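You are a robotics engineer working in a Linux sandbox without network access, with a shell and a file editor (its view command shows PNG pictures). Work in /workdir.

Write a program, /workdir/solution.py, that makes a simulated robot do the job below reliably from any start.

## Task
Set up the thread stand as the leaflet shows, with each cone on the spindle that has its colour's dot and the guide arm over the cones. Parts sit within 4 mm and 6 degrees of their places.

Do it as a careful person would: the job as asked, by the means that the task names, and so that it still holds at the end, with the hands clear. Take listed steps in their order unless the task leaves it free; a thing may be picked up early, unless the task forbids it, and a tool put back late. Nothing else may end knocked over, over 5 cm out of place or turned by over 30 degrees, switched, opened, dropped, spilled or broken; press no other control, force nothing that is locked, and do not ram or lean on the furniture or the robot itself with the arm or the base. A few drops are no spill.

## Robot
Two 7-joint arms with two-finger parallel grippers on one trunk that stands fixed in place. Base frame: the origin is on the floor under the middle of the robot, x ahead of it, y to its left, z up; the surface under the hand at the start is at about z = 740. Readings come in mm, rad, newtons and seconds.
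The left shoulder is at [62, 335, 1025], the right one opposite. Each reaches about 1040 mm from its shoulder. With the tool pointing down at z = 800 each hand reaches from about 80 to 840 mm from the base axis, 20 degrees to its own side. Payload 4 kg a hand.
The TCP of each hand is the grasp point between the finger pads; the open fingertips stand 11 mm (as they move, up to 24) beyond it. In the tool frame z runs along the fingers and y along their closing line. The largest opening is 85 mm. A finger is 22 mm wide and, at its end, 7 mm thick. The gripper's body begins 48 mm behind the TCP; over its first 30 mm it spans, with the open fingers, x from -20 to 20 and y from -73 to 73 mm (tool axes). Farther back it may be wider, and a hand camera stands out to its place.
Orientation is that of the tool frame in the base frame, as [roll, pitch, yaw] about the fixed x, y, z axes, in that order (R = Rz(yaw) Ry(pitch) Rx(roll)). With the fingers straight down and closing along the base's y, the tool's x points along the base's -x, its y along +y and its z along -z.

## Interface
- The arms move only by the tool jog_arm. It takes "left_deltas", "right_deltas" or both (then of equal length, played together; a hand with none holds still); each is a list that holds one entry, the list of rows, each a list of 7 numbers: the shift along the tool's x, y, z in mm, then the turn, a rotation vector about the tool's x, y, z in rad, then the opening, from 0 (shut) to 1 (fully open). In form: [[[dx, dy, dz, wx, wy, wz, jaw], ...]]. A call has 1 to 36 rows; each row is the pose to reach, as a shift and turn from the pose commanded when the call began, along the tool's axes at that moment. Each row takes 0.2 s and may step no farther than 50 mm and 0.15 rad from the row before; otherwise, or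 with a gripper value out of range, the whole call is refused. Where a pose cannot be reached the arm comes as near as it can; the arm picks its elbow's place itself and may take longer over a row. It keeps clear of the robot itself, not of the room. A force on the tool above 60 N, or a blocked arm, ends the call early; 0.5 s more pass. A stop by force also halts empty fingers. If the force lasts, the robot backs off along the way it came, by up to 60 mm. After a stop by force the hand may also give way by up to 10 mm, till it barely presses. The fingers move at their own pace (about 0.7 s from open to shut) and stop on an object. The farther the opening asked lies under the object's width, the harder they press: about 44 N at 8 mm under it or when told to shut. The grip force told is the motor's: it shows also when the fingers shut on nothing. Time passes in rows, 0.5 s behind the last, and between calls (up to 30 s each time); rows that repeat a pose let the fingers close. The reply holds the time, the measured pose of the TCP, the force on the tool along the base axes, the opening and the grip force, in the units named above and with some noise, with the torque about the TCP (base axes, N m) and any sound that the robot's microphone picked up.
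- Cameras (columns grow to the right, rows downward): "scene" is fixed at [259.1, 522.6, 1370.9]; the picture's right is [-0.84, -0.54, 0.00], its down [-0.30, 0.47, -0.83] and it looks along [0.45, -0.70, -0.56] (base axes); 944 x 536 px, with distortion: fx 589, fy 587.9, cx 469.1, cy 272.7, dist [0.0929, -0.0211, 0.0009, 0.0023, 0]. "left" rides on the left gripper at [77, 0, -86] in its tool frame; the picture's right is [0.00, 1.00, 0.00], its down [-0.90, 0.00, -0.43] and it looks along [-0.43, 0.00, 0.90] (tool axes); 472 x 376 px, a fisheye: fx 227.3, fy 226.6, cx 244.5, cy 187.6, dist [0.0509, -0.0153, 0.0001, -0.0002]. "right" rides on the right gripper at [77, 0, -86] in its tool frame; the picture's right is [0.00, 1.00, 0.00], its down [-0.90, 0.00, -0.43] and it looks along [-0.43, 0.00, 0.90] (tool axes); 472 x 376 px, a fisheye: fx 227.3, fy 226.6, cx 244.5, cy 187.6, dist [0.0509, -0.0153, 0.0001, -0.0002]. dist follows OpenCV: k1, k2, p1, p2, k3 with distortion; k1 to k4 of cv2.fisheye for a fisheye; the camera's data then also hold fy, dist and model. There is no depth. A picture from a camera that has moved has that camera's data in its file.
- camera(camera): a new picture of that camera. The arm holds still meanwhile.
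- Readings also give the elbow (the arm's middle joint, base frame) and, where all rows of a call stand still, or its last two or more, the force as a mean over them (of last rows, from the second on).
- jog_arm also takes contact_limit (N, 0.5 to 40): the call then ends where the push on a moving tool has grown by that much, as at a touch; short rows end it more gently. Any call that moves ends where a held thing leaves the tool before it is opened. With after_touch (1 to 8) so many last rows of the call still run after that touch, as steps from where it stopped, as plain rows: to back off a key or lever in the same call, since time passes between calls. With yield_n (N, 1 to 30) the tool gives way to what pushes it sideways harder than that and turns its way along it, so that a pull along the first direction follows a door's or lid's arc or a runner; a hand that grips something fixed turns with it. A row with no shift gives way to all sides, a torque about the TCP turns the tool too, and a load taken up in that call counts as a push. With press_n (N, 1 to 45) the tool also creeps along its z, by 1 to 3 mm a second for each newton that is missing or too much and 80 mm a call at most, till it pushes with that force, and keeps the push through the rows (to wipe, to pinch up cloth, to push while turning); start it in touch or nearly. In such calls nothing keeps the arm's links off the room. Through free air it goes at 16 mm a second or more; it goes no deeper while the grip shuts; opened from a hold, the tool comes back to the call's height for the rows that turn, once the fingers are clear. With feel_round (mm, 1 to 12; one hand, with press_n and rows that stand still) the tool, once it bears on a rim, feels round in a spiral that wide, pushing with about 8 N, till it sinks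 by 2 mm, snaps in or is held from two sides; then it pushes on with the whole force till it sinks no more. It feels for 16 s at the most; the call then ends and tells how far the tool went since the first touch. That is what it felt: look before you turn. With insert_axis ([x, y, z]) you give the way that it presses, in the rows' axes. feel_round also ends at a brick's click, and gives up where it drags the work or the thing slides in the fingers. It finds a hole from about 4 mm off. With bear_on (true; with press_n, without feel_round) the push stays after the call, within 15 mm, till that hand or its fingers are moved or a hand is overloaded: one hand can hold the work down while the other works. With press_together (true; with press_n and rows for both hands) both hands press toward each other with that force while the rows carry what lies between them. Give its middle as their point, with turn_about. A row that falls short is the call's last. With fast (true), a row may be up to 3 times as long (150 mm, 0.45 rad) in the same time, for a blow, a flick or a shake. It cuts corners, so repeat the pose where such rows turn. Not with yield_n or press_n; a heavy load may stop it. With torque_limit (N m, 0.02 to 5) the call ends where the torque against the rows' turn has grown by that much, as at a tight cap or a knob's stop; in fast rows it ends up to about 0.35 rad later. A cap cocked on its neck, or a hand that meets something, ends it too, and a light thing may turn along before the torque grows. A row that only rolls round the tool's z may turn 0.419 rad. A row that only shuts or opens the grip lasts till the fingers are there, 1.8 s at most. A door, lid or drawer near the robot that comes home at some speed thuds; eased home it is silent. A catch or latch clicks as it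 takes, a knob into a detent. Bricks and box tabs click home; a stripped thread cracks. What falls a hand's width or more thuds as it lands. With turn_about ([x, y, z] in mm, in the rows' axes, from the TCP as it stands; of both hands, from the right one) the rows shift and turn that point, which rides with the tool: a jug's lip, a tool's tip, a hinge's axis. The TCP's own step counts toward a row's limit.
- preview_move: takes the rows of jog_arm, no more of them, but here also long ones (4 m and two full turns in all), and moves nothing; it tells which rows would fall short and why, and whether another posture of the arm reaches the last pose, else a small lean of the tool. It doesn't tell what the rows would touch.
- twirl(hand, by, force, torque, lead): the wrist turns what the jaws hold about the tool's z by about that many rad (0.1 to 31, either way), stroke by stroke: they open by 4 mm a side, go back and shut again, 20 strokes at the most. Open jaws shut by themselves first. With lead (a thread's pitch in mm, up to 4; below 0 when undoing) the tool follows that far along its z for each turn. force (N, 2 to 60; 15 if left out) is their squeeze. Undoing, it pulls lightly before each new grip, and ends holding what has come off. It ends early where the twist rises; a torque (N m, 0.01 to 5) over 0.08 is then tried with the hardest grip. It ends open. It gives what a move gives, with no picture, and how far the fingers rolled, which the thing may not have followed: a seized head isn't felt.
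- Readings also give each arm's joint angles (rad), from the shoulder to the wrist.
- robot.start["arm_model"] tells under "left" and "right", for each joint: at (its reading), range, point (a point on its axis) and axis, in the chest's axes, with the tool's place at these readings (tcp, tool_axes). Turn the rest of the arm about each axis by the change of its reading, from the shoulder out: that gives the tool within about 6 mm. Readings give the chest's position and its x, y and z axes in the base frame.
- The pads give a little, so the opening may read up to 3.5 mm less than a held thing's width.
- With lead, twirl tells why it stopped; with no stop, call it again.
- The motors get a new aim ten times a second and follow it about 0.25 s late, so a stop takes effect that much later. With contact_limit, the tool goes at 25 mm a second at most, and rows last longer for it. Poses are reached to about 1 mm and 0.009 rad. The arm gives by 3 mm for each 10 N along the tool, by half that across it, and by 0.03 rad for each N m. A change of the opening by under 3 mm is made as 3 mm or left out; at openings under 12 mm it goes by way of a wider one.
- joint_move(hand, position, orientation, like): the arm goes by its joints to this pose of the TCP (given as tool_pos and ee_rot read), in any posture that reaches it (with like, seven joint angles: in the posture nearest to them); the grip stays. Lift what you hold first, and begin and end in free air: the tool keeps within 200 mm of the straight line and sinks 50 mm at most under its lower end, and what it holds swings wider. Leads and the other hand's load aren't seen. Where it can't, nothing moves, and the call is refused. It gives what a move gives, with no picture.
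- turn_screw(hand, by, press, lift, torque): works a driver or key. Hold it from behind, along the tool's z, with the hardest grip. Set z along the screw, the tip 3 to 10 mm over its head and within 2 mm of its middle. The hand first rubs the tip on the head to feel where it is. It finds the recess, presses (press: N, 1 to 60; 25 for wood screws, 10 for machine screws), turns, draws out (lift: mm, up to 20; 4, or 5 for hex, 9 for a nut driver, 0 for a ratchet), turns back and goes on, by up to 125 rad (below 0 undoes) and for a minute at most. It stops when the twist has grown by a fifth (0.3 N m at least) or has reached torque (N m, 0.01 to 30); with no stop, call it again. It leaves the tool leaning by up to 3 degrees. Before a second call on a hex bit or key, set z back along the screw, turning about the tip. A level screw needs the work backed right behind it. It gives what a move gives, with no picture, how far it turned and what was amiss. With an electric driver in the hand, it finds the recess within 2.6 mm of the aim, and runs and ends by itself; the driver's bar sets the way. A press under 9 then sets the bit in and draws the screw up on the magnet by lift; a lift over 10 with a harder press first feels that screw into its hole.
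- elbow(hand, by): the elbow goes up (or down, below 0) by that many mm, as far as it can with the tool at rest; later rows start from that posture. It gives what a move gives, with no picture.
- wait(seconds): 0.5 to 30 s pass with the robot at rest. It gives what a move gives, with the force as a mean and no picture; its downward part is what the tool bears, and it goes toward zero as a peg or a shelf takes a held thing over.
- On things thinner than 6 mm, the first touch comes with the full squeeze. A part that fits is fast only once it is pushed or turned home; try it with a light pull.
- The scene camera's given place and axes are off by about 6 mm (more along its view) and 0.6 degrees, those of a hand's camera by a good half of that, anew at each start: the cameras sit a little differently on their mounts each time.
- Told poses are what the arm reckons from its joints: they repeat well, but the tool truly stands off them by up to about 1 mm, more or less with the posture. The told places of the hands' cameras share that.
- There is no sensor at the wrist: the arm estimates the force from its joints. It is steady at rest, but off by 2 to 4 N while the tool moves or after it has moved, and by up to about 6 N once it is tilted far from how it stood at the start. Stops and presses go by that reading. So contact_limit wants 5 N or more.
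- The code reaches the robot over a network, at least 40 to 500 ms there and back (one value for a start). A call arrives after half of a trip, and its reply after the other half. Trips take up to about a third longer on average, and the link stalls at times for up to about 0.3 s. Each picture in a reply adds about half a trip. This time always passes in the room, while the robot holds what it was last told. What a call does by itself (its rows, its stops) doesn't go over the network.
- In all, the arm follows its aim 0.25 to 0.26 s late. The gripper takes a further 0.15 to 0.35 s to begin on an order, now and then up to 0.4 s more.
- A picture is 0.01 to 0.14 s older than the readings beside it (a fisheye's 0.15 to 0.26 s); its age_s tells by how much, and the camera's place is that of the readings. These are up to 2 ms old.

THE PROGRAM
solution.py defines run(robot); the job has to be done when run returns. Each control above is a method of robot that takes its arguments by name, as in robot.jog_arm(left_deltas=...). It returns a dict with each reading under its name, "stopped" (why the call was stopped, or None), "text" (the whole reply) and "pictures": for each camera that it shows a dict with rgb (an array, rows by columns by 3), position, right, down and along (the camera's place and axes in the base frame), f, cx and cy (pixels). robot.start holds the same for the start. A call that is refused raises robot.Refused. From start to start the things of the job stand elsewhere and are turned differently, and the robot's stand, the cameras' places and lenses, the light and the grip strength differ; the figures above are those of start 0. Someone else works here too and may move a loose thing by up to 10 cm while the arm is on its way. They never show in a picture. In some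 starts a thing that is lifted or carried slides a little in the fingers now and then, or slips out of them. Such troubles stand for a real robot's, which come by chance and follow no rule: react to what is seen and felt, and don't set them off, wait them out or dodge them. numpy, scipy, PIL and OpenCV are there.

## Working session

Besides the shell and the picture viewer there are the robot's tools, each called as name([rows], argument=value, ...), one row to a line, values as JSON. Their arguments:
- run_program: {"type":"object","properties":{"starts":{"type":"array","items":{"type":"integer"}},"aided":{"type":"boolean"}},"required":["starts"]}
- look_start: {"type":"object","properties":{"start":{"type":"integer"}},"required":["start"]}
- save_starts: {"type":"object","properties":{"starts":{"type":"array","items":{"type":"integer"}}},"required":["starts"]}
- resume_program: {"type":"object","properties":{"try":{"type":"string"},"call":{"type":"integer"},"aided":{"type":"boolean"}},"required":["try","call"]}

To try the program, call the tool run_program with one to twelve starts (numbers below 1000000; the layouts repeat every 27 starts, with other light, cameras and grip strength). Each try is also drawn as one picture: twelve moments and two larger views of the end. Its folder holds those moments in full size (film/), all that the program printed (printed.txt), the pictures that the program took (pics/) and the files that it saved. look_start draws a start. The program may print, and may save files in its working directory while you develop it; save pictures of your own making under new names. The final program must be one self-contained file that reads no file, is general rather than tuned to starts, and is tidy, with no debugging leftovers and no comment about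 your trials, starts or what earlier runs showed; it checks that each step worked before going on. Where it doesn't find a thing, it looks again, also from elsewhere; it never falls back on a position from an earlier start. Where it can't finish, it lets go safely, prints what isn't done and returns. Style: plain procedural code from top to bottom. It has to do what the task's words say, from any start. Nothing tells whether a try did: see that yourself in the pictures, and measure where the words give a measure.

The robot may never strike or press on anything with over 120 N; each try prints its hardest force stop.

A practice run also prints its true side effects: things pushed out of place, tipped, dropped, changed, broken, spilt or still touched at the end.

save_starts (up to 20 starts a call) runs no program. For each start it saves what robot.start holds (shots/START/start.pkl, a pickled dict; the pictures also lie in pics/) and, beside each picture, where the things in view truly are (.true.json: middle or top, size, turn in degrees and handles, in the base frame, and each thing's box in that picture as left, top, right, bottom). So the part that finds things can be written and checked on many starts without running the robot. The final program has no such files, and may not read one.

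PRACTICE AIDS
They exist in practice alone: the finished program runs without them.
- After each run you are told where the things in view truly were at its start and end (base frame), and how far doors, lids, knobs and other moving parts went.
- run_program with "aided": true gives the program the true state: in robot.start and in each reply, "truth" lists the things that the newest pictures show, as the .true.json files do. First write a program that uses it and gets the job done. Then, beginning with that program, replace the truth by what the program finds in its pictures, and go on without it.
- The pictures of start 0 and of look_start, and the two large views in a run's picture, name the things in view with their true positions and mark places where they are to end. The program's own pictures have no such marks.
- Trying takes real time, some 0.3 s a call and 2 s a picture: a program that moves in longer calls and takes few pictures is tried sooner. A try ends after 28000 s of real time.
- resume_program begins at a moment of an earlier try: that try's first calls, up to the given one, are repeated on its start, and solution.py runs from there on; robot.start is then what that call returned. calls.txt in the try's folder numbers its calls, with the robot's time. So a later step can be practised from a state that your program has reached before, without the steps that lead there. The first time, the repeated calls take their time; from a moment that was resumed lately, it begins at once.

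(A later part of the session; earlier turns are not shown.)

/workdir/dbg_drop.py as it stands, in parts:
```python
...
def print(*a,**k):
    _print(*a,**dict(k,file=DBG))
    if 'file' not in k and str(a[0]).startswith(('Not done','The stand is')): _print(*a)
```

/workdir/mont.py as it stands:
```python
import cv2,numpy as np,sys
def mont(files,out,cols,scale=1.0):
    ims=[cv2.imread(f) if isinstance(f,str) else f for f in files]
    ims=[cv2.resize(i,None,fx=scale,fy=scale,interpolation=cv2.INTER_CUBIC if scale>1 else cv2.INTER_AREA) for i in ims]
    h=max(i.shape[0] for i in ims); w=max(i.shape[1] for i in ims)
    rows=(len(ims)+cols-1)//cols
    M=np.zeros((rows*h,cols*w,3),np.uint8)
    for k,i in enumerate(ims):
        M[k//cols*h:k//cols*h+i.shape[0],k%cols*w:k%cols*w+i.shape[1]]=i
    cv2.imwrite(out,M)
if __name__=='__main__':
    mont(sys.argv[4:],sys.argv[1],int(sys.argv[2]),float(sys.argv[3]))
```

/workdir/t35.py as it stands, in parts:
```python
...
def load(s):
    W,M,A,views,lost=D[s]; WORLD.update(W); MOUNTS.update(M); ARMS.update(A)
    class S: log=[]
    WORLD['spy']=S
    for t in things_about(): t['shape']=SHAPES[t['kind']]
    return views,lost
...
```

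run_program(starts=[112,113,114,115,116,117,118,119,120,121,122,123])

```text
start 112: the program ran to its end; ended at 741 s after 331 calls; force stops 0; side effects: none; picture: runs/018_start112/film.png
truly, at the start (base frame, mm): stand base middle [605.0, 43.0, 784.0], turned -76.0 degrees; cone dish middle [569.0, 372.0, 745.0], turned -32.0 degrees; cone holder middle [469.0, 343.0, 761.0], turned 116.0 degrees; cone dish middle [397.0, 90.0, 745.0], turned -154.0 degrees; cone holder middle [604.0, 237.0, 761.0], turned 140.0 degrees; cone dish middle [695.0, 294.0, 745.0], turned -150.0 degrees; cone holder middle [332.0, 182.0, 761.0], turned 122.0 degrees; overlock cone middle [539.0, -164.0, 795.0], turned -84.0 degrees; overlock cone middle [383.0, -23.0, 795.0], turned 34.0 degrees; overlock cone middle [505.0, -381.0, 795.0], turned -102.0 degrees; square mast middle [485.0, 0.0, 746.0], turned 141.0 degrees; guide arm middle [698.0, -326.0, 753.0], turned -115.0 degrees; roll spindle middle [530.0, 450.0, 767.0], turned 90.0 degrees; roll spindle middle [610.0, 450.0, 767.0], turned 90.0 degrees; spindle block middle [610.0, 450.0, 749.0], turned -90.0 degrees; roll spindle middle [690.0, 450.0, 767.0], turned 90.0 degrees
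truly, at the end (base frame, mm): stand base middle [605.0, 43.0, 784.0], turned -76.0 degrees; cone dish middle [572.0, 122.0, 763.0], turned -38.0 degrees; cone dish middle [612.0, -43.0, 763.0], turned -150.0 degrees; cone dish middle [592.0, 39.0, 763.0], turned -149.0 degrees; overlock cone middle [571.0, 122.0, 817.0], turned -85.0 degrees; overlock cone middle [592.0, 40.0, 817.0], turned 39.0 degrees; overlock cone middle [612.0, -44.0, 817.0], turned -110.0 degrees; square mast middle [650.0, 54.0, 858.0], turned 104.0 degrees; guide arm middle [619.0, 46.0, 948.0], turned -76.0 degrees; roll spindle middle [530.0, 450.0, 767.0], turned 90.0 degrees; roll spindle middle [610.0, 450.0, 767.0], turned 90.0 degrees; spindle block middle [610.0, 450.0, 749.0], turned -90.0 degrees; guide bar middle [487.0, 650.0, 746.0], turned -90.0 degrees; folded teal t-shirt middle [436.0, -714.0, 770.0], turned -89.0 degrees; dispenser base middle [588.0, 650.0, 771.0], turned -90.0 degrees; folded teal t-shirt middle [441.0, -709.0, 750.0], turned -91.0 degrees
The stand is set up.

start 113: the program ran to its end; ended at 617 s after 324 calls; force stops 0; side effects: none; picture: runs/018_start113/film.png
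truly, at the start (base frame, mm): stand base middle [635.0, 34.0, 784.0], turned -87.0 degrees; cone dish middle [628.0, 214.0, 745.0], turned 2.0 degrees; cone holder middle [694.0, 406.0, 761.0], turned -37.0 degrees; cone dish middle [570.0, 422.0, 745.0], turned 82.0 degrees; cone holder middle [630.0, 320.0, 761.0], turned 76.0 degrees; cone dish middle [459.0, 206.0, 745.0], turned -178.0 degrees; cone holder middle [739.0, 232.0, 761.0], turned -41.0 degrees; overlock cone middle [456.0, -140.0, 795.0], turned 57.0 degrees; overlock cone middle [632.0, -229.0, 795.0], turned -33.0 degrees; overlock cone middle [804.0, -68.0, 795.0], turned 168.0 degrees; square mast middle [518.0, 20.0, 746.0], turned 152.0 degrees; guide arm middle [871.0, -233.0, 753.0], turned 147.0 degrees
truly, at the end (base frame, mm): stand base middle [635.0, 34.0, 784.0], turned -87.0 degrees; cone dish middle [621.0, 33.0, 763.0], turned 20.0 degrees; cone dish middle [617.0, 119.0, 763.0], turned 70.0 degrees; cone dish middle [625.0, -52.0, 763.0], turned -157.0 degrees; cone holder middle [625.0, -51.0, 783.0], turned -44.0 degrees; overlock cone middle [617.0, 118.0, 817.0], turned 63.0 degrees; overlock cone middle [621.0, 34.0, 817.0], turned -30.0 degrees; overlock cone middle [624.0, -51.0, 817.0], turned -174.0 degrees; square mast middle [681.0, 36.0, 858.0], turned -87.0 degrees; guide arm middle [649.0, 35.0, 948.0], turned -87.0 degrees; roll spindle middle [580.0, 500.0, 767.0], turned 90.0 degrees; roll spindle middle [660.0, 500.0, 767.0], turned 90.0 degrees; folded teal t-shirt middle [486.0, -664.0, 770.0], turned -89.0 degrees; folded teal t-shirt middle [491.0, -659.0, 750.0], turned -91.0 degrees; spindle block middle [660.0, 500.0, 749.0], turned -90.0 degrees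; guide bar middle [537.0, 700.0, 746.0], turned -90.0 degrees
The stand is set up.

start 114: the program ran to its end; ended at 673 s after 357 calls; force stops 0; side effects: none; picture: runs/018_start114/film.png
truly, at the start (base frame, mm): stand base middle [690.0, -139.0, 784.0], turned -82.0 degrees; cone dish middle [407.0, 159.0, 745.0], turned -138.0 degrees; cone holder middle [621.0, 178.0, 761.0], turned 139.0 degrees; cone dish middle [512.0, 113.0, 745.0], turned -66.0 degrees; cone holder middle [511.0, -94.0, 761.0], turned -177.0 degrees; cone dish middle [553.0, -13.0, 745.0], turned 91.0 degrees; cone holder middle [738.0, 276.0, 761.0], turned -21.0 degrees; overlock cone middle [432.0, -166.0, 795.0], turned -54.0 degrees; overlock cone middle [482.0, -320.0, 795.0], turned 33.0 degrees; overlock cone middle [581.0, -343.0, 795.0], turned 33.0 degrees; square mast middle [560.0, -163.0, 746.0], turned 146.0 degrees; guide arm middle [804.0, -429.0, 753.0], turned 175.0 degrees; roll spindle middle [580.0, 350.0, 767.0], turned 90.0 degrees; roll spindle middle [660.0, 350.0, 767.0], turned 90.0 degrees; spindle block middle [660.0, 350.0, 749.0], turned -90.0 degrees; roll spindle middle [740.0, 350.0, 767.0], turned 90.0 degrees
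truly, at the end (base frame, mm): stand base middle [690.0, -139.0, 784.0], turned -82.0 degrees; cone dish middle [676.0, -141.0, 763.0], turned -139.0 degrees; cone dish middle [663.0, -57.0, 763.0], turned -47.0 degrees; cone dish middle [688.0, -225.0, 763.0], turned 104.0 degrees; overlock cone middle [663.0, -57.0, 817.0], turned -55.0 degrees; overlock cone middle [676.0, -141.0, 817.0], turned 39.0 degrees; overlock cone middle [688.0, -224.0, 817.0], turned 38.0 degrees; square mast middle [735.0, -132.0, 858.0], turned -82.0 degrees; guide arm middle [704.0, -137.0, 948.0], turned -82.0 degrees; roll spindle middle [580.0, 350.0, 767.0], turned 90.0 degrees; guide bar middle [537.0, 550.0, 746.0], turned -90.0 degrees; roll spindle middle [660.0, 350.0, 767.0], turned 90.0 degrees; dispenser base middle [637.0, 550.0, 771.0], turned -90.0 degrees; spindle block middle [660.0, 350.0, 749.0], turned -90.0 degrees; roll spindle middle [740.0, 350.0, 767.0], turned 90.0 degrees; label roll middle [580.0, 755.0, 768.0], turned 10.0 degrees
A dish is no longer where it was.
Setback: something has been moved
The stand is set up.

start 115: the program ran to its end; ended at 631 s after 341 calls; force stops 0; side effects: none; picture: runs/018_start115/film.png
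truly, at the start (base frame, mm): stand base middle [669.0, -162.0, 784.0], turned -85.0 degrees; cone dish middle [446.0, -38.0, 745.0], turned -102.0 degrees; cone holder middle [433.0, 62.0, 761.0], turned -84.0 degrees; cone dish middle [741.0, 130.0, 745.0], turned -172.0 degrees; cone holder middle [515.0, 115.0, 761.0], turned 73.0 degrees; cone dish middle [721.0, 213.0, 745.0], turned 10.0 degrees; cone holder middle [720.0, 62.0, 761.0], turned -11.0 degrees; overlock cone middle [556.0, -382.0, 795.0], turned -56.0 degrees; overlock cone middle [555.0, -487.0, 795.0], turned -161.0 degrees; overlock cone middle [451.0, -170.0, 795.0], turned -105.0 degrees; square mast middle [531.0, -151.0, 746.0], turned 136.0 degrees; guide arm middle [858.0, -421.0, 753.0], turned 47.0 degrees; roll spindle middle [580.0, 300.0, 767.0], turned 90.0 degrees; roll spindle middle [660.0, 300.0, 767.0], turned 90.0 degrees; spindle block middle [660.0, 300.0, 749.0], turned -90.0 degrees; roll spindle middle [740.0, 300.0, 767.0], turned 90.0 degrees
truly, at the end (base frame, mm): stand base middle [669.0, -162.0, 784.0], turned -85.0 degrees; cone dish middle [655.0, -163.0, 763.0], turned -86.0 degrees; cone dish middle [662.0, -247.0, 763.0], turned -152.0 degrees; cone dish middle [648.0, -78.0, 763.0], turned 9.0 degrees; overlock cone middle [649.0, -77.0, 817.0], turned -57.0 degrees; overlock cone middle [655.0, -163.0, 817.0], turned -154.0 degrees; overlock cone middle [663.0, -247.0, 817.0], turned -103.0 degrees; square mast middle [715.0, -158.0, 858.0], turned -85.0 degrees; guide arm middle [683.0, -160.0, 948.0], turned -85.0 degrees; guide bar middle [537.0, 500.0, 746.0], turned -90.0 degrees; roll spindle middle [580.0, 300.0, 767.0], turned 90.0 degrees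; dispenser base middle [637.0, 500.0, 771.0], turned -90.0 degrees; roll spindle middle [660.0, 300.0, 767.0], turned 90.0 degrees; spindle block middle [660.0, 300.0, 749.0], turned -90.0 degrees; label roll middle [580.0, 705.0, 768.0], turned 10.0 degrees; roll spindle middle [740.0, 300.0, 767.0], turned 90.0 degrees
The stand is set up.

start 116: the program ran to its end; ended at 761 s after 363 calls; force stops 0; side effects: none; picture: runs/018_start116/film.png
truly, at the start (base frame, mm): stand base middle [689.0, -122.0, 784.0], turned 176.0 degrees; cone dish middle [457.0, 276.0, 745.0], turned -146.0 degrees; cone holder middle [609.0, 107.0, 761.0], turned -172.0 degrees; cone dish middle [369.0, 94.0, 745.0], turned 35.0 degrees; cone holder middle [432.0, -96.0, 761.0], turned 132.0 degrees; cone dish middle [685.0, 86.0, 745.0], turned 2.0 degrees; cone holder middle [798.0, 53.0, 761.0], turned 20.0 degrees; overlock cone middle [681.0, -357.0, 795.0], turned 108.0 degrees; overlock cone middle [518.0, -260.0, 795.0], turned 11.0 degrees; overlock cone middle [696.0, -263.0, 795.0], turned -6.0 degrees; square mast middle [528.0, -72.0, 746.0], turned 141.0 degrees; guide arm middle [901.0, -364.0, 753.0], turned 148.0 degrees; roll spindle middle [580.0, 350.0, 767.0], turned 90.0 degrees; roll spindle middle [660.0, 350.0, 767.0], turned 90.0 degrees; spindle block middle [660.0, 350.0, 749.0], turned -90.0 degrees
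truly, at the end (base frame, mm): stand base middle [689.0, -122.0, 784.0], turned 176.0 degrees; cone dish middle [606.0, -103.0, 763.0], turned -98.0 degrees; cone dish middle [775.0, -114.0, 763.0], turned 46.0 degrees; cone dish middle [690.0, -109.0, 763.0], turned -2.0 degrees; overlock cone middle [776.0, -114.0, 817.0], turned 108.0 degrees; overlock cone middle [691.0, -108.0, 817.0], turned 4.0 degrees; overlock cone middle [606.0, -103.0, 817.0], turned -8.0 degrees; square mast middle [687.0, -168.0, 858.0], turned -4.0 degrees; guide arm middle [689.0, -137.0, 948.0], turned 176.0 degrees; roll spindle middle [580.0, 350.0, 767.0], turned 90.0 degrees; guide bar middle [537.0, 550.0, 746.0], turned -90.0 degrees; roll spindle middle [660.0, 350.0, 767.0], turned 90.0 degrees; dispenser base middle [637.0, 550.0, 771.0], turned -90.0 degrees; spindle block middle [660.0, 350.0, 749.0], turned -90.0 degrees; roll spindle middle [740.0, 350.0, 767.0], turned 90.0 degrees; folded teal t-shirt middle [486.0, -814.0, 770.0], turned -89.0 degrees
A holder is no longer where it was.
Setback: something has been moved
Setback: stopped in row 5 (right hand): the held thing left the tool; the commanded pose is now the measured one
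The stand is set up.

start 117: the program ran to its end; ended at 764 s after 354 calls; force stops 0; side effects: none; picture: runs/018_start117/film.png
truly, at the start (base frame, mm): stand base middle [636.0, -44.0, 784.0], turned -69.0 degrees; cone dish middle [364.0, 192.0, 745.0], turned -82.0 degrees; cone holder middle [528.0, 256.0, 761.0], turned 3.0 degrees; cone dish middle [704.0, 363.0, 745.0], turned 141.0 degrees; cone holder middle [619.0, 169.0, 761.0], turned 44.0 degrees; cone dish middle [697.0, 271.0, 745.0], turned 173.0 degrees; cone holder middle [396.0, 284.0, 761.0], turned 120.0 degrees; overlock cone middle [472.0, -150.0, 795.0], turned -94.0 degrees; overlock cone middle [464.0, -337.0, 795.0], turned 20.0 degrees; overlock cone middle [788.0, -181.0, 795.0], turned -1.0 degrees; square mast middle [466.0, 19.0, 746.0], turned 146.0 degrees; guide arm middle [649.0, -371.0, 753.0], turned 85.0 degrees; roll spindle middle [530.0, 450.0, 767.0], turned 90.0 degrees; roll spindle middle [610.0, 450.0, 767.0], turned 90.0 degrees; spindle block middle [610.0, 450.0, 749.0], turned -90.0 degrees; roll spindle middle [690.0, 450.0, 767.0], turned 90.0 degrees
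truly, at the end (base frame, mm): stand base middle [636.0, -44.0, 784.0], turned -69.0 degrees; cone dish middle [654.0, -128.0, 763.0], turned -106.0 degrees; cone dish middle [623.0, -49.0, 763.0], turned 141.0 degrees; cone dish middle [592.0, 30.0, 763.0], turned 168.0 degrees; overlock cone middle [592.0, 30.0, 817.0], turned -98.0 degrees; overlock cone middle [624.0, -49.0, 817.0], turned 29.0 degrees; overlock cone middle [654.0, -128.0, 817.0], turned 6.0 degrees; square mast middle [679.0, -27.0, 858.0], turned -69.0 degrees; guide arm middle [649.0, -38.0, 948.0], turned -69.0 degrees; roll spindle middle [530.0, 450.0, 767.0], turned 90.0 degrees; roll spindle middle [610.0, 450.0, 767.0], turned 90.0 degrees; spindle block middle [610.0, 450.0, 749.0], turned -90.0 degrees; guide bar middle [487.0, 650.0, 746.0], turned -90.0 degrees; roll spindle middle [690.0, 450.0, 767.0], turned 90.0 degrees; dispenser base middle [588.0, 650.0, 771.0], turned -90.0 degrees; folded teal t-shirt middle [436.0, -714.0, 770.0], turned -89.0 degrees
A dish is no longer where it was.
Setback: something has been moved
The stand is set up.

start 118: the program ran to its end; ended at 809 s after 422 calls; force stops 0; side effects: none; picture: runs/018_start118/film.png
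truly, at the start (base frame, mm): stand base middle [593.0, -75.0, 784.0], turned -97.0 degrees; cone dish middle [333.0, 20.0, 745.0], turned -71.0 degrees; cone holder middle [711.0, 201.0, 761.0], turned 18.0 degrees; cone dish middle [580.0, 175.0, 745.0], turned -19.0 degrees; cone holder middle [411.0, 151.0, 761.0], turned 87.0 degrees; cone dish middle [701.0, 119.0, 745.0], turned 93.0 degrees; cone holder middle [439.0, 20.0, 761.0], turned 60.0 degrees; overlock cone middle [620.0, -383.0, 795.0], turned 1.0 degrees; overlock cone middle [522.0, -370.0, 795.0], turned -76.0 degrees; overlock cone middle [732.0, -245.0, 795.0], turned 179.0 degrees; square mast middle [468.0, -121.0, 746.0], turned 134.0 degrees; guide arm middle [753.0, -467.0, 753.0], turned -120.0 degrees; roll spindle middle [530.0, 350.0, 767.0], turned 90.0 degrees; roll spindle middle [610.0, 350.0, 767.0], turned 90.0 degrees; spindle block middle [610.0, 350.0, 749.0], turned -90.0 degrees; roll spindle middle [690.0, 350.0, 767.0], turned 90.0 degrees
truly, at the end (base frame, mm): stand base middle [574.0, -147.0, 784.0], turned -97.0 degrees; cone dish middle [550.0, -230.0, 763.0], turned -74.0 degrees; cone dish middle [571.0, -61.0, 763.0], turned -18.0 degrees; cone dish middle [560.0, -145.0, 763.0], turned 152.0 degrees; overlock cone middle [570.0, -61.0, 817.0], turned -1.0 degrees; overlock cone middle [561.0, -144.0, 817.0], turned -79.0 degrees; overlock cone middle [549.0, -229.0, 817.0], turned 180.0 degrees; square mast middle [620.0, -152.0, 858.0], turned -97.0 degrees; guide arm middle [588.0, -148.0, 948.0], turned -97.0 degrees; roll spindle middle [530.0, 350.0, 767.0], turned 90.0 degrees; guide bar middle [487.0, 550.0, 746.0], turned -90.0 degrees; roll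 spindle middle [610.0, 350.0, 767.0], turned 90.0 degrees; dispenser base middle [588.0, 550.0, 771.0], turned -90.0 degrees; spindle block middle [610.0, 350.0, 749.0], turned -90.0 degrees; roll spindle middle [690.0, 350.0, 767.0], turned 90.0 degrees; label roll middle [530.0, 755.0, 768.0], turned 10.0 degrees
Setback: stopped in row 7 (left hand): the held thing left the tool; the commanded pose is now the measured one
Setback: the stand is not where it was
The stand is set up.

start 119: the program ran to its end; ended at 739 s after 363 calls; force stops 0; side effects: none; picture: runs/018_start119/film.png
truly, at the start (base frame, mm): stand base middle [599.0, 50.0, 784.0], turned -90.0 degrees; cone dish middle [426.0, 295.0, 745.0], turned -172.0 degrees; cone holder middle [552.0, 434.0, 761.0], turned -126.0 degrees; cone dish middle [586.0, 259.0, 745.0], turned 101.0 degrees; cone holder middle [735.0, 373.0, 761.0], turned -90.0 degrees; cone dish middle [727.0, 137.0, 745.0], turned 81.0 degrees; cone holder middle [709.0, 266.0, 761.0], turned -35.0 degrees; overlock cone middle [725.0, 33.0, 795.0], turned -74.0 degrees; overlock cone middle [557.0, -151.0, 795.0], turned -60.0 degrees; overlock cone middle [401.0, -86.0, 795.0], turned 100.0 degrees; square mast middle [453.0, 123.0, 746.0], turned 121.0 degrees; guide arm middle [816.0, -239.0, 753.0], turned 34.0 degrees; roll spindle middle [530.0, 500.0, 767.0], turned 90.0 degrees; roll spindle middle [610.0, 500.0, 767.0], turned 90.0 degrees; spindle block middle [610.0, 500.0, 749.0], turned -90.0 degrees; roll spindle middle [690.0, 500.0, 767.0], turned 90.0 degrees
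truly, at the end (base frame, mm): stand base middle [599.0, 50.0, 784.0], turned -90.0 degrees; cone dish middle [585.0, -35.0, 763.0], turned -160.0 degrees; cone dish middle [585.0, 50.0, 763.0], turned 71.0 degrees; cone holder middle [585.0, -35.0, 783.0], turned -91.0 degrees; cone dish middle [585.0, 135.0, 763.0], turned 53.0 degrees; overlock cone middle [585.0, 135.0, 817.0], turned -76.0 degrees; overlock cone middle [585.0, 49.0, 817.0], turned -65.0 degrees; overlock cone middle [586.0, -36.0, 817.0], turned 105.0 degrees; square mast middle [645.0, 50.0, 858.0], turned -90.0 degrees; guide arm middle [613.0, 50.0, 948.0], turned -90.0 degrees; roll spindle middle [530.0, 500.0, 767.0], turned 90.0 degrees; roll spindle middle [610.0, 500.0, 767.0], turned 90.0 degrees; spindle block middle [610.0, 500.0, 749.0], turned -90.0 degrees; folded teal t-shirt middle [436.0, -664.0, 770.0], turned -89.0 degrees; folded teal t-shirt middle [441.0, -659.0, 750.0], turned -91.0 degrees; roll spindle middle [690.0, 500.0, 767.0], turned 90.0 degrees
Setback: stopped in row 6 (right hand): the held thing left the tool; the commanded pose is now the measured one
The stand is set up.

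start 120: the program ran to its end; ended at 720 s after 330 calls; force stops 0; side effects: none; picture: runs/018_start120/film.png
truly, at the start (base frame, mm): stand base middle [704.0, -121.0, 784.0], turned -85.0 degrees; cone dish middle [836.0, -5.0, 745.0], turned 29.0 degrees; cone holder middle [469.0, -47.0, 761.0], turned -10.0 degrees; cone dish middle [657.0, 182.0, 745.0], turned 2.0 degrees; cone holder middle [710.0, 78.0, 761.0], turned 124.0 degrees; cone dish middle [749.0, 261.0, 745.0], turned 38.0 degrees; cone holder middle [545.0, 296.0, 761.0], turned -106.0 degrees; overlock cone middle [452.0, -191.0, 795.0], turned 179.0 degrees; overlock cone middle [585.0, -348.0, 795.0], turned -170.0 degrees; overlock cone middle [531.0, -131.0, 795.0], turned -1.0 degrees; square mast middle [600.0, -44.0, 746.0], turned 141.0 degrees; guide arm middle [876.0, -388.0, 753.0], turned -140.0 degrees; roll spindle middle [630.0, 350.0, 767.0], turned 90.0 degrees; roll spindle middle [710.0, 350.0, 767.0], turned 90.0 degrees; spindle block middle [710.0, 350.0, 749.0], turned -90.0 degrees; roll spindle middle [790.0, 350.0, 767.0], turned 90.0 degrees
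truly, at the end (base frame, mm): stand base middle [704.0, -121.0, 784.0], turned -85.0 degrees; cone dish middle [697.0, -207.0, 763.0], turned 37.0 degrees; cone dish middle [690.0, -122.0, 763.0], turned 9.0 degrees; cone dish middle [683.0, -37.0, 763.0], turned 35.0 degrees; overlock cone middle [683.0, -37.0, 817.0], turned 161.0 degrees; overlock cone middle [691.0, -121.0, 817.0], turned -173.0 degrees; overlock cone middle [698.0, -206.0, 817.0], turned 1.0 degrees; square mast middle [750.0, -117.0, 858.0], turned -85.0 degrees; guide arm middle [719.0, -120.0, 948.0], turned -85.0 degrees; guide bar middle [587.0, 550.0, 746.0], turned -90.0 degrees; dispenser base middle [687.0, 550.0, 771.0], turned -90.0 degrees; roll spindle middle [710.0, 350.0, 767.0], turned 90.0 degrees; spindle block middle [710.0, 350.0, 749.0], turned -90.0 degrees; roll spindle middle [790.0, 350.0, 767.0], turned 90.0 degrees; label roll middle [630.0, 755.0, 768.0], turned 10.0 degrees
The stand is set up.

start 121: the program ran to its end; ended at 613 s after 320 calls; force stops 0; side effects: none; picture: runs/018_start121/film.png
truly, at the start (base frame, mm): stand base middle [603.0, -127.0, 784.0], turned -94.0 degrees; cone dish middle [411.0, -144.0, 745.0], turned -158.0 degrees; cone holder middle [714.0, -106.0, 761.0], turned -76.0 degrees; cone dish middle [414.0, 9.0, 745.0], turned -89.0 degrees; cone holder middle [614.0, 137.0, 761.0], turned 150.0 degrees; cone dish middle [713.0, 157.0, 745.0], turned 167.0 degrees; cone holder middle [562.0, 59.0, 761.0], turned 56.0 degrees; overlock cone middle [612.0, -354.0, 795.0], turned 175.0 degrees; overlock cone middle [448.0, -324.0, 795.0], turned 0.0 degrees; overlock cone middle [406.0, -235.0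, 795.0], turned 161.0 degrees; square mast middle [493.0, -35.0, 746.0], turned 145.0 degrees; guide arm middle [825.0, -334.0, 753.0], turned -166.0 degrees; roll spindle middle [530.0, 350.0, 767.0], turned 90.0 degrees; roll spindle middle [610.0, 350.0, 767.0], turned 90.0 degrees; spindle block middle [610.0, 350.0, 749.0], turned -90.0 degrees; roll spindle middle [690.0, 350.0, 767.0], turned 90.0 degrees
truly, at the end (base frame, mm): stand base middle [603.0, -127.0, 784.0], turned -94.0 degrees; cone dish middle [594.0, -41.0, 763.0], turned -150.0 degrees; cone dish middle [584.0, -211.0, 763.0], turned -97.0 degrees; cone dish middle [589.0, -126.0, 763.0], turned 168.0 degrees; overlock cone middle [594.0, -41.0, 817.0], turned 177.0 degrees; overlock cone middle [589.0, -126.0, 817.0], turned -5.0 degrees; overlock cone middle [584.0, -211.0, 817.0], turned 166.0 degrees; square mast middle [649.0, -130.0, 858.0], turned -94.0 degrees; guide arm middle [617.0, -128.0, 948.0], turned -94.0 degrees; roll spindle middle [530.0, 350.0, 767.0], turned 90.0 degrees; guide bar middle [487.0, 550.0, 746.0], turned -90.0 degrees; roll spindle middle [610.0, 350.0, 767.0], turned 90.0 degrees; dispenser base middle [587.0, 550.0, 771.0], turned -90.0 degrees; spindle block middle [610.0, 350.0, 749.0], turned -90.0 degrees; roll spindle middle [690.0, 350.0, 767.0], turned 90.0 degrees; label roll middle [530.0, 755.0, 768.0], turned 10.0 degrees
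The stand is set up.

start 122: the program ran to its end; ended at 729 s after 346 calls; force stops 0; side effects: none; picture: runs/018_start122/film.png
truly, at the start (base frame, mm): stand base middle [600.0, 1.0, 784.0], turned -90.0 degrees; cone dish middle [411.0, 122.0, 745.0], turned 104.0 degrees; cone holder middle [692.0, 207.0, 761.0], turned 59.0 degrees; cone dish middle [651.0, 350.0, 745.0], turned -153.0 degrees; cone holder middle [693.0, 270.0, 761.0], turned 157.0 degrees; cone dish middle [572.0, 222.0, 745.0], turned 18.0 degrees; cone holder middle [430.0, 308.0, 761.0], turned 66.0 degrees; overlock cone middle [642.0, -307.0, 795.0], turned -82.0 degrees; overlock cone middle [733.0, 52.0, 795.0], turned 41.0 degrees; overlock cone middle [412.0, -26.0, 795.0], turned 4.0 degrees; square mast middle [482.0, -3.0, 746.0], turned 144.0 degrees; guide arm middle [821.0, -206.0, 753.0], turned 22.0 degrees; roll spindle middle [530.0, 450.0, 767.0], turned 90.0 degrees; roll spindle middle [610.0, 450.0, 767.0], turned 90.0 degrees; spindle block middle [610.0, 450.0, 749.0], turned -90.0 degrees; roll spindle middle [690.0, 450.0, 767.0], turned 90.0 degrees
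truly, at the end (base frame, mm): stand base middle [600.0, 1.0, 784.0], turned -90.0 degrees; cone dish middle [586.0, 1.0, 763.0], turned 108.0 degrees; cone dish middle [586.0, -84.0, 763.0], turned -153.0 degrees; cone dish middle [586.0, 86.0, 763.0], turned 24.0 degrees; cone holder middle [586.0, -84.0, 783.0], turned 56.0 degrees; overlock cone middle [586.0, 86.0, 817.0], turned -82.0 degrees; overlock cone middle [586.0, 1.0, 817.0], turned 27.0 degrees; overlock cone middle [586.0, -83.0, 817.0], turned 6.0 degrees; square mast middle [646.0, 1.0, 858.0], turned -90.0 degrees; guide arm middle [614.0, 1.0, 948.0], turned -90.0 degrees; roll spindle middle [530.0, 450.0, 767.0], turned 90.0 degrees; roll spindle middle [610.0, 450.0, 767.0], turned 90.0 degrees; spindle block middle [610.0, 450.0, 749.0], turned -90.0 degrees; guide bar middle [487.0, 650.0, 746.0], turned -90.0 degrees; roll spindle middle [690.0, 450.0, 767.0], turned 90.0 degrees; dispenser base middle [588.0, 650.0, 771.0], turned -90.0 degrees
The stand is set up.

start 123: the program ran to its end; ended at 741 s after 368 calls; force stops 0; side effects: none; picture: runs/018_start123/film.png
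truly, at the start (base frame, mm): stand base middle [677.0, -48.0, 784.0], turned -92.0 degrees; cone dish middle [761.0, 315.0, 745.0], turned 166.0 degrees; cone holder middle [591.0, 201.0, 761.0], turned -21.0 degrees; cone dish middle [573.0, 283.0, 745.0], turned 2.0 degrees; cone holder middle [495.0, -24.0, 761.0], turned 42.0 degrees; cone dish middle [691.0, 214.0, 745.0], turned 144.0 degrees; cone holder middle [414.0, 76.0, 761.0], turned 151.0 degrees; overlock cone middle [678.0, -291.0, 795.0], turned -163.0 degrees; overlock cone middle [546.0, -442.0, 795.0], turned 80.0 degrees; overlock cone middle [423.0, -238.0, 795.0], turned -95.0 degrees; square mast middle [564.0, -60.0, 746.0], turned 152.0 degrees; guide arm middle [816.0, -299.0, 753.0], turned -82.0 degrees; roll spindle middle [580.0, 400.0, 767.0], turned 90.0 degrees; roll spindle middle [660.0, 400.0, 767.0], turned 90.0 degrees; spindle block middle [660.0, 400.0, 749.0], turned -90.0 degrees; roll spindle middle [740.0, 400.0, 767.0], turned 90.0 degrees
truly, at the end (base frame, mm): stand base middle [677.0, -48.0, 784.0], turned -92.0 degrees; cone dish middle [666.0, 37.0, 763.0], turned 162.0 degrees; cone dish middle [662.0, -133.0, 763.0], turned 5.0 degrees; cone dish middle [664.0, -48.0, 763.0], turned 143.0 degrees; overlock cone middle [666.0, 38.0, 817.0], turned -154.0 degrees; overlock cone middle [663.0, -47.0, 817.0], turned 82.0 degrees; overlock cone middle [662.0, -133.0, 817.0], turned -97.0 degrees; square mast middle [724.0, -49.0, 858.0], turned 88.0 degrees; guide arm middle [692.0, -48.0, 948.0], turned -92.0 degrees; roll spindle middle [580.0, 400.0, 767.0], turned 90.0 degrees; guide bar middle [537.0, 600.0, 746.0], turned -90.0 degrees; roll spindle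 middle [660.0, 400.0, 767.0], turned 90.0 degrees; spindle block middle [660.0, 400.0, 749.0], turned -90.0 degrees; dispenser base middle [637.0, 600.0, 771.0], turned -90.0 degrees; roll spindle middle [740.0, 400.0, 767.0], turned 90.0 degrees; folded teal t-shirt middle [486.0, -764.0, 770.0], turned -89.0 degrees
Setback: stopped in row 4 (right hand): the held thing left the tool; the commanded pose is now the measured one
The stand is set up.
```

```bash
cd /workdir; cat runs/018_start118/printed.txt | cut -c1-200; ls runs/018_start118/pics/*.png | xargs -n1 basename | tr '\n' ' '; echo; sed -n 60,135p runs/018_start118/calls.txt | tr '\n' ';'
```

```text
Setback: stopped in row 7 (left hand): the held thing left the tool; the commanded pose is now the measured one
Setback: the stand is not where it was
The stand is set up.
000_left.png 000_right.png 000_scene.png 004_left.png 008_left.png 011_left.png 015_right.png 019_right.png 022_right.png 026_left.png 029_left.png 035_right.png 039_right.png 046_left.png 049_left.png 053_left.png 057_left.png 065_right.png 068_right.png 072_right.png 076_right.png 085_left.png 088_left.png 092_left.png 099_left.png 103_left.png 106_left.png 111_left.png 113_left.png 118_left.png 121_left.png 134_right.png 137_right.png 141_left.png 144_left.png 147_left.png 151_right.png 154_right.png 157_right.png 160_left.png 164_left.png 169_right.png 173_right.png 178_left.png 182_left.png 185_left.png 189_left.png 192_left.png 196_left.png 199_left.png 208_left.png 215_right.png 217_right.png 221_right.png 224_right.png 233_right.png 238_right.png 240_right.png 245_right.png 248_right.png 253_right.png 258_right.png 260_right.png 264_right.png 267_right.png 272_right.png 279_right.png 283_right.png 285_right.png 289_right.png 293_right.png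 301_right.png 305_right.png 307_right.png 312_right.png 315_right.png 323_right.png 328_right.png 330_right.png 334_right.png 337_right.png 346_right.png 350_right.png 352_right.png 356_right.png 359_right.png 367_right.png 371_right.png 373_right.png 377_right.png 380_right.png 386_right.png 392_left.png 394_left.png 398_left.png 403_left.png 410_right.png 413_right.png 414_left.png 422_left.png 432_right.png 434_right.png 438_right.png 442_right.png 447_left.png 448_right.png 453_right.png 458_right.png 461_right.png 466_right.png 
60 104.5 s jog_arm;61 104.7 s camera;62 105.0 s preview_move;63 110.9 s jog_arm;64 114.1 s jog_arm;65 144.3 s preview_move;66 144.5 s preview_move;67 150.4 s jog_arm;68 150.6 s camera;69 153.2 s jog_arm;70 153.4 s camera;71 155.0 s jog_arm;72 156.8 s jog_arm;73 158.7 s jog_arm;74 158.9 s camera;75 159.3 s preview_move;76 161.2 s jog_arm;77 164.2 s jog_arm;78 164.4 s preview_move;79 170.2 s jog_arm;80 170.4 s camera;81 170.7 s preview_move;82 174.3 s jog_arm;83 174.5 s camera;84 174.8 s preview_move;85 178.5 s jog_arm;86 178.7 s camera;87 185.9 s preview_move;88 186.1 s preview_move;89 192.5 s jog_arm;90 192.7 s camera;91 195.3 s jog_arm;92 195.5 s camera;93 197.1 s jog_arm;94 198.8 s jog_arm;95 200.7 s jog_arm;96 200.8 s camera;97 201.2 s preview_move;98 205.2 s jog_arm;99 205.4 s camera;100 205.9 s preview_move;101 209.8 s jog_arm;102 213.1 s jog_arm;103 214.7 s jog_arm;104 216.4 s jog_arm;105 219.3 s jog_arm;106 219.5 s preview_move;107 224.4 s jog_arm;108 224.6 s preview_move;109 228.7 s jog_arm;110 228.8 s camera;111 229.1 s preview_move;112 234.4 s jog_arm;113 234.6 s camera;114 235.2 s preview_move;115 240.1 s jog_arm;116 240.2 s camera;117 240.5 s preview_move;118 245.8 s jog_arm;119 245.9 s camera;120 246.2 s preview_move;121 248.9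 s jog_arm;122 249.1 s camera;123 249.4 s preview_move;124 253.3 s jog_arm;125 253.5 s camera;126 253.8 s preview_move;127 259.1 s jog_arm;128 259.2 s camera;129 259.5 s preview_move;130 262.2 s jog_arm;131 262.3 s camera;132 262.7 s preview_move;133 266.6 s jog_arm;134 266.7 s camera;135 267.0 s preview_move;
```

View /workdir/runs/018_start118/film.png

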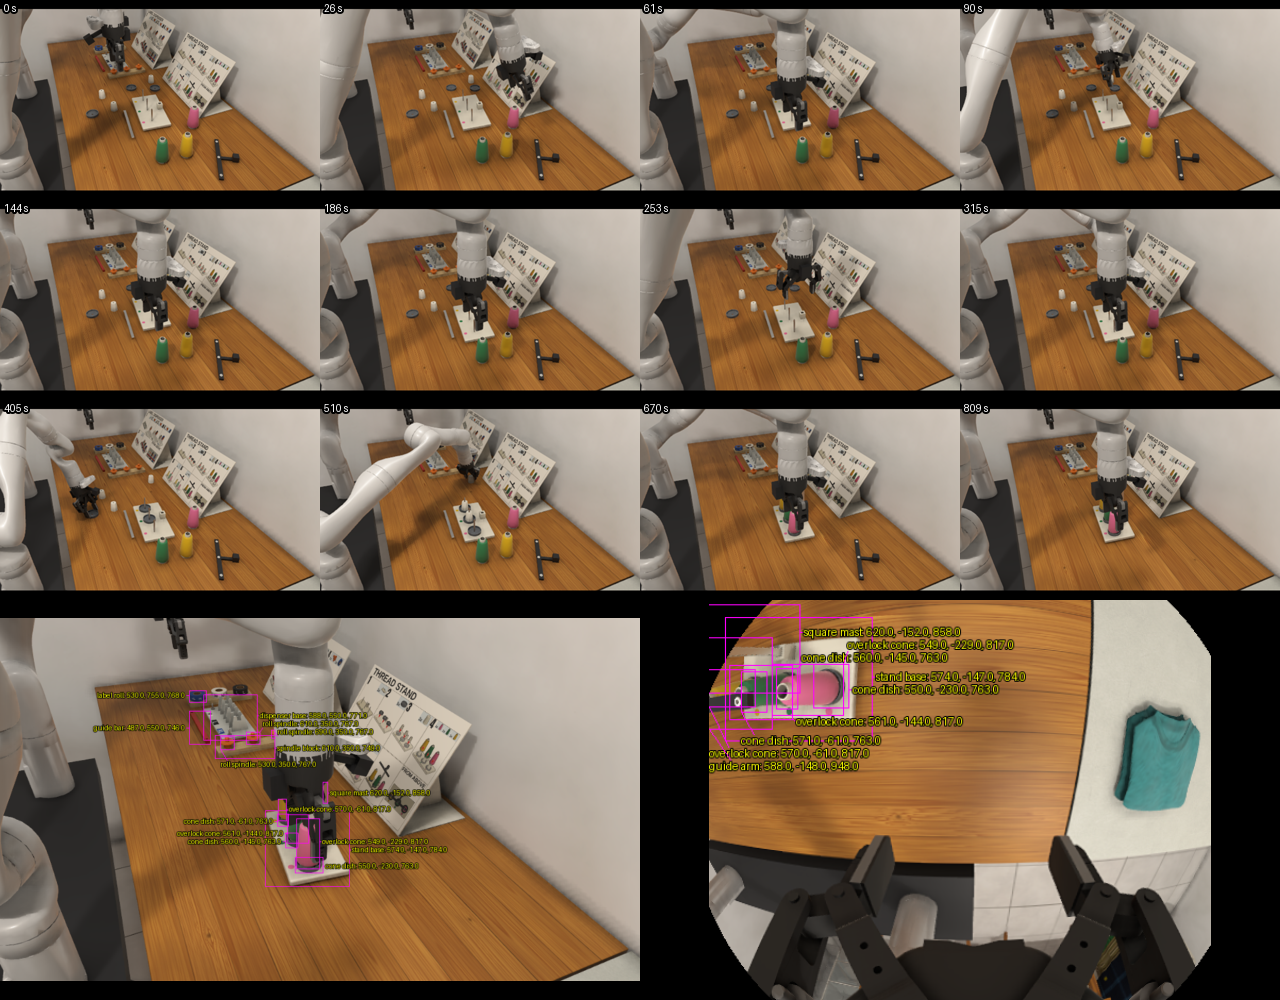

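```bash
cd /workdir && python3 - <<'E'
import json,cv2
from mont import mont
ims=[]
for n in ('085','088','092','099','103','106','118','121'):
    f=f'runs/018_start118/pics/{n}_left'
    j=json.load(open(f+'.json')); print(n,[round(x) for x in j['position']])
    im=cv2.imread(f+'.png'); cv2.putText(im,n,(4,18),0,0.6,(255,255,255),2); ims.append(im)
mont(ims,'v/a.png',4,0.75)
E
```

```text
085 [724, 81, 899]
088 [724, 82, 872]
092 [724, 82, 880]
099 [727, 130, 1047]
103 [736, 78, 1048]
106 [696, 44, 1047]
118 [726, 127, 886]
121 [607, -69, 970]
```

View /workdir/v/a.png

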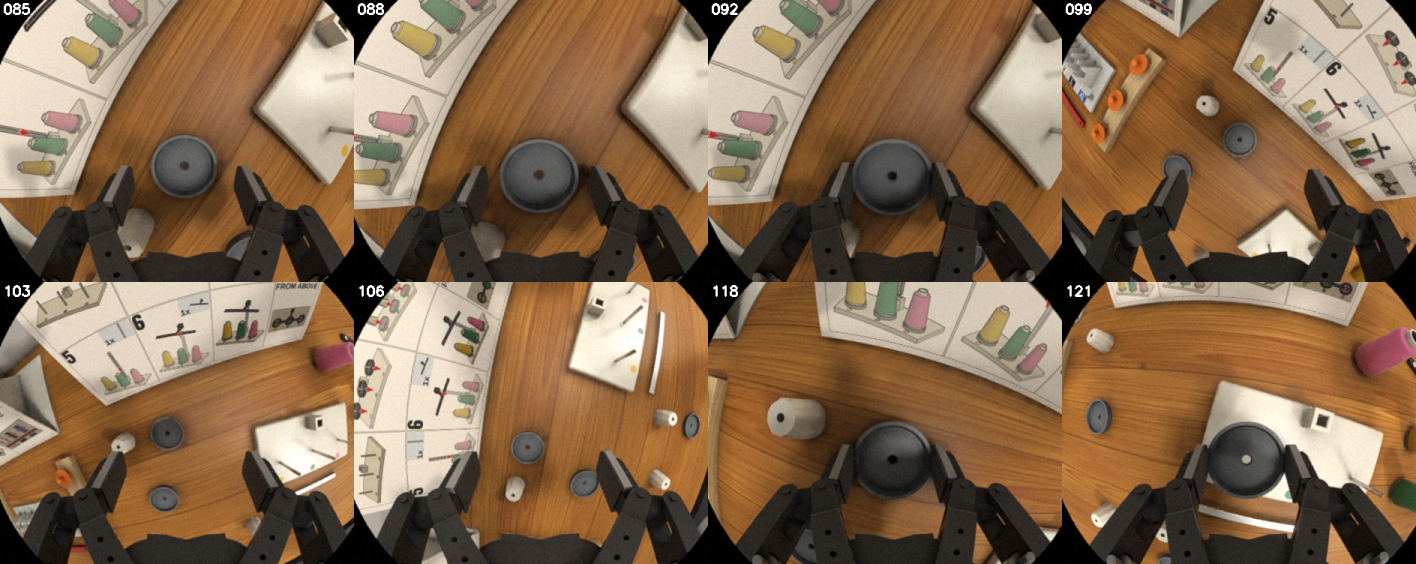

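```bash
cd /workdir && cat > ends.py <<'E'
# ends.py RUN : for every try, a close picture of the bare stand (dots) and the second last hand picture
import glob,sys,cv2,json
from mont import mont
ims=[]
for d in sorted(glob.glob(f'runs/{sys.argv[1]}_start*'),key=lambda d:int(d.split('start')[1])):
    fs=[f for f in sorted(glob.glob(d+'/pics/*.png'),key=lambda f:int(f.split('/')[-1].split('_')[0])) if not f.split('/')[-1].startswith('000')]
    for f in (fs[15],fs[-2]):
        im=cv2.imread(f)[60:290,100:390]; cv2.putText(im,d.split('start')[1],(4,18),0,0.6,(255,255,255),2); ims.append(im)
mont(ims,'v/a.png',6,1.0)
E
python3 ends.py 018
python3 - <<'E'
import numpy as np
# start: stand x,y,yaw ; dishes ; cones ; mast ; guide(x,y,yaw)   (from the truth lines)
T={112:((605,43,-76),[(572,122),(612,-43),(592,39)],[(571,122),(592,40),(612,-44)],(650,54),(619,46,-76)),
113:((635,34,-87),[(621,33),(617,119),(625,-52)],[(617,118),(621,34),(624,-51)],(681,36),(649,35,-87)),
114:((690,-139,-82),[(676,-141),(663,-57),(688,-225)],[(663,-57),(676,-141),(688,-224)],(735,-132),(704,-137,-82)),
115:((669,-162,-85),[(655,-163),(662,-247),(648,-78)],[(649,-77),(655,-163),(663,-247)],(715,-158),(683,-160,-85)),
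116:((689,-122,176),[(606,-103),(775,-114),(690,-109)],[(776,-114),(691,-108),(606,-103)],(687,-168),(689,-137,176)),
117:((636,-44,-69),[(654,-128),(623,-49),(592,30)],[(592,30),(624,-49),(654,-128)],(679,-27),(649,-38,-69)),
118:((574,-147,-97),[(550,-230),(571,-61),(560,-145)],[(570,-61),(561,-144),(549,-229)],(620,-152),(588,-148,-97)),
119:((599,50,-90),[(585,-35),(585,50),(585,135)],[(585,135),(585,49),(586,-36)],(645,50),(613,50,-90)),
120:((704,-121,-85),[(697,-207),(690,-122),(683,-37)],[(683,-37),(691,-121),(698,-206)],(750,-117),(719,-120,-85)),
121:((603,-127,-94),[(594,-41),(584,-211),(589,-126)],[(594,-41),(589,-126),(584,-211)],(649,-130),(617,-128,-94)),
122:((600,1,-90),[(586,1),(586,-84),(586,86)],[(586,86),(586,1),(586,-83)],(646,1),(614,1,-90)),
123:((677,-48,-92),[(666,37),(662,-133),(664,-48)],[(666,38),(663,-47),(662,-133)],(724,-49),(692,-48,-92))}
for s,((x,y,a),D,C,M,G) in T.items():
    c,n=np.cos(np.radians(a)),np.sin(np.radians(a)); L=lambda p:np.array([[c,n],[-n,c]])@(np.array(p[:2])-[x,y])
    sp=np.array([[-85.3,-14],[0,-14],[85.3,-14]]); e=max(np.linalg.norm(sp-L(p),axis=1).min() for p in D+C)
    print(s,'worst dish/cone off spindle %.1f'%e,'mast',L(M).round(1),'guide',L(G).round(1),'turn',G[2]-a)
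E
```

```text
112 worst dish/cone off spindle 1.3 mast [ 0.2 46.3] guide [ 0.5 14.3] turn 0
113 worst dish/cone off spindle 1.7 mast [ 0.4 46. ] guide [-0.3 14. ] turn 0
114 worst dish/cone off spindle 1.4 mast [-0.7 45.5] guide [-0.  14.1] turn 0
115 worst dish/cone off spindle 1.9 mast [ 0.  46.2] guide [-0.8 14.1] turn 0
116 worst dish/cone off spindle 1.4 mast [-1.2 46. ] guide [-1. 15.] turn 0
117 worst dish/cone off spindle 1.1 mast [-0.5 46.2] guide [-0.9 14.3] turn 0
118 worst dish/cone off spindle 1.6 mast [-0.6 46.3] guide [-0.7 14. ] turn 0
119 worst dish/cone off spindle 1.2 mast [ 0. 46.] guide [ 0. 14.] turn 0
120 worst dish/cone off spindle 1.5 mast [ 0.  46.2] guide [ 0.3 15. ] turn 0
121 worst dish/cone off spindle 1.0 mast [-0.2 46.1] guide [ 0. 14.] turn 0
122 worst dish/cone off spindle 1.3 mast [ 0. 46.] guide [ 0. 14.] turn 0
123 worst dish/cone off spindle 2.0 mast [-0.6 47. ] guide [-0.5 15. ] turn 0
```

View /workdir/v/a.png

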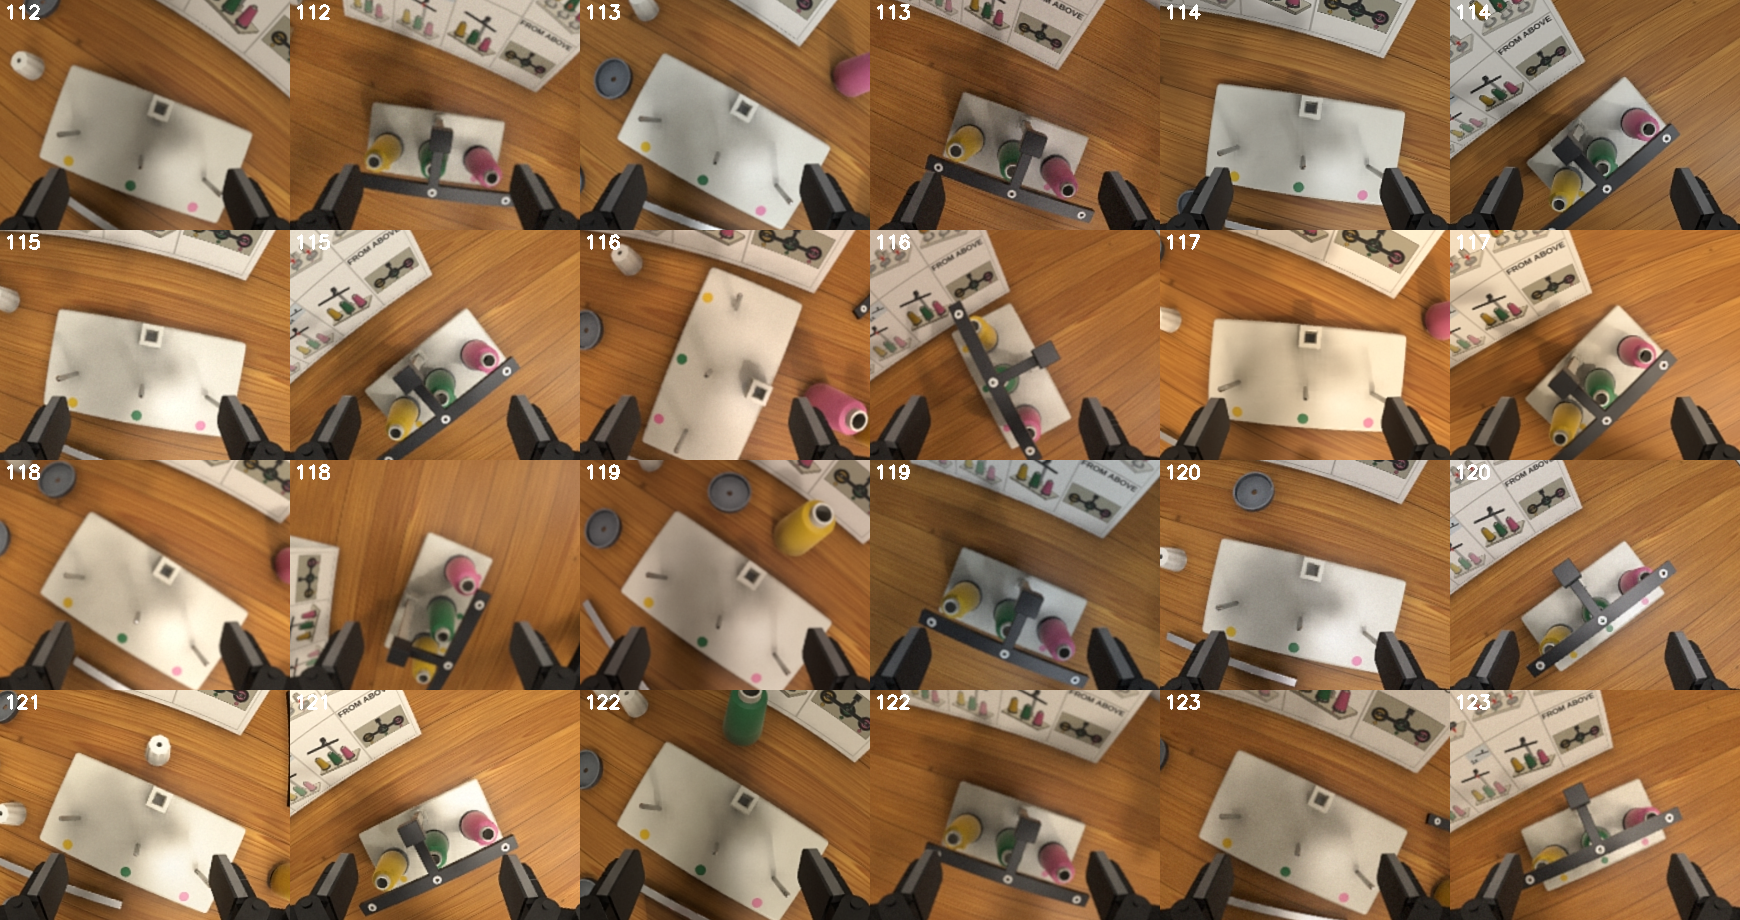

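```bash
cd /workdir && python3 - <<'E'
import pickle,glob,json,numpy as np
np.set_printoptions(precision=2,suppress=True)
j=json.load(open('shots/0/pics/000_scene.true.json')); print(j.keys()); 
for t in j['things']:
    if t['name'] in('stand base','guide arm','square mast'): print(t)
for d in sorted(glob.glob('runs/015_start*')+glob.glob('runs/014_start*')):
    st,log=pickle.load(open(d+'/log.pkl','rb')); S=None; last=None; out=[]
    for i,(n,k,r) in enumerate(log):
        if isinstance(r,dict) and r.get('truth') and n=='camera':
            T={t['name']:t for t in r['truth']}; S=T.get('stand base',S)
            if 'square mast' in T and abs(T['square mast']['centre'][2]-858)<1.5:
                a=np.radians([v for k_,v in S.items() if 'turn' in k_][0]); R=np.array([[np.cos(a),np.sin(a)],[-np.sin(a),np.cos(a)]])
                L=lambda t:(R@(np.array(t['centre'][:2])-S['centre'][:2])).round(1).tolist()
                g=T.get('guide arm'); cur=(L(T['square mast']),L(g) if g and abs(g['centre'][2]-948)<3 else None)
                if cur!=last and (not out or cur[0]!=last[0] or cur[1]): out.append(cur)
                last=cur
    if out: print(d[-11:],out)
print(T['square mast'],T.get('guide arm'))
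E
```

```text
dict_keys(['time_s', 'things'])
{'name': 'stand base', 'centre': [676.0, -178.0, 784.0], 'size': [256.0, 132.0, 88.0], 'yaw': -88.0, 'tilt': 0, 'foot_top_z': [740.0, 828.0], 'box': [407, 246, 545, 363]}
{'name': 'square mast', 'centre': [572.0, -169.0, 746.0], 'size': [12.0, 12.0, 200.0], 'yaw': 142.0, 'tilt': 90, 'foot_top_z': [740.0, 752.0], 'box': [499, 296, 559, 371]}
{'name': 'guide arm', 'centre': [872.0, -359.0, 753.0], 'size': [200.0, 81.0, 26.0], 'yaw': -163.0, 'tilt': 0, 'foot_top_z': [740.0, 766.0], 'box': [404, 231, 488, 251]}Traceback (most recent call last):
  File "<stdin>", line 12, in <module>
IndexError: list index out of range
```

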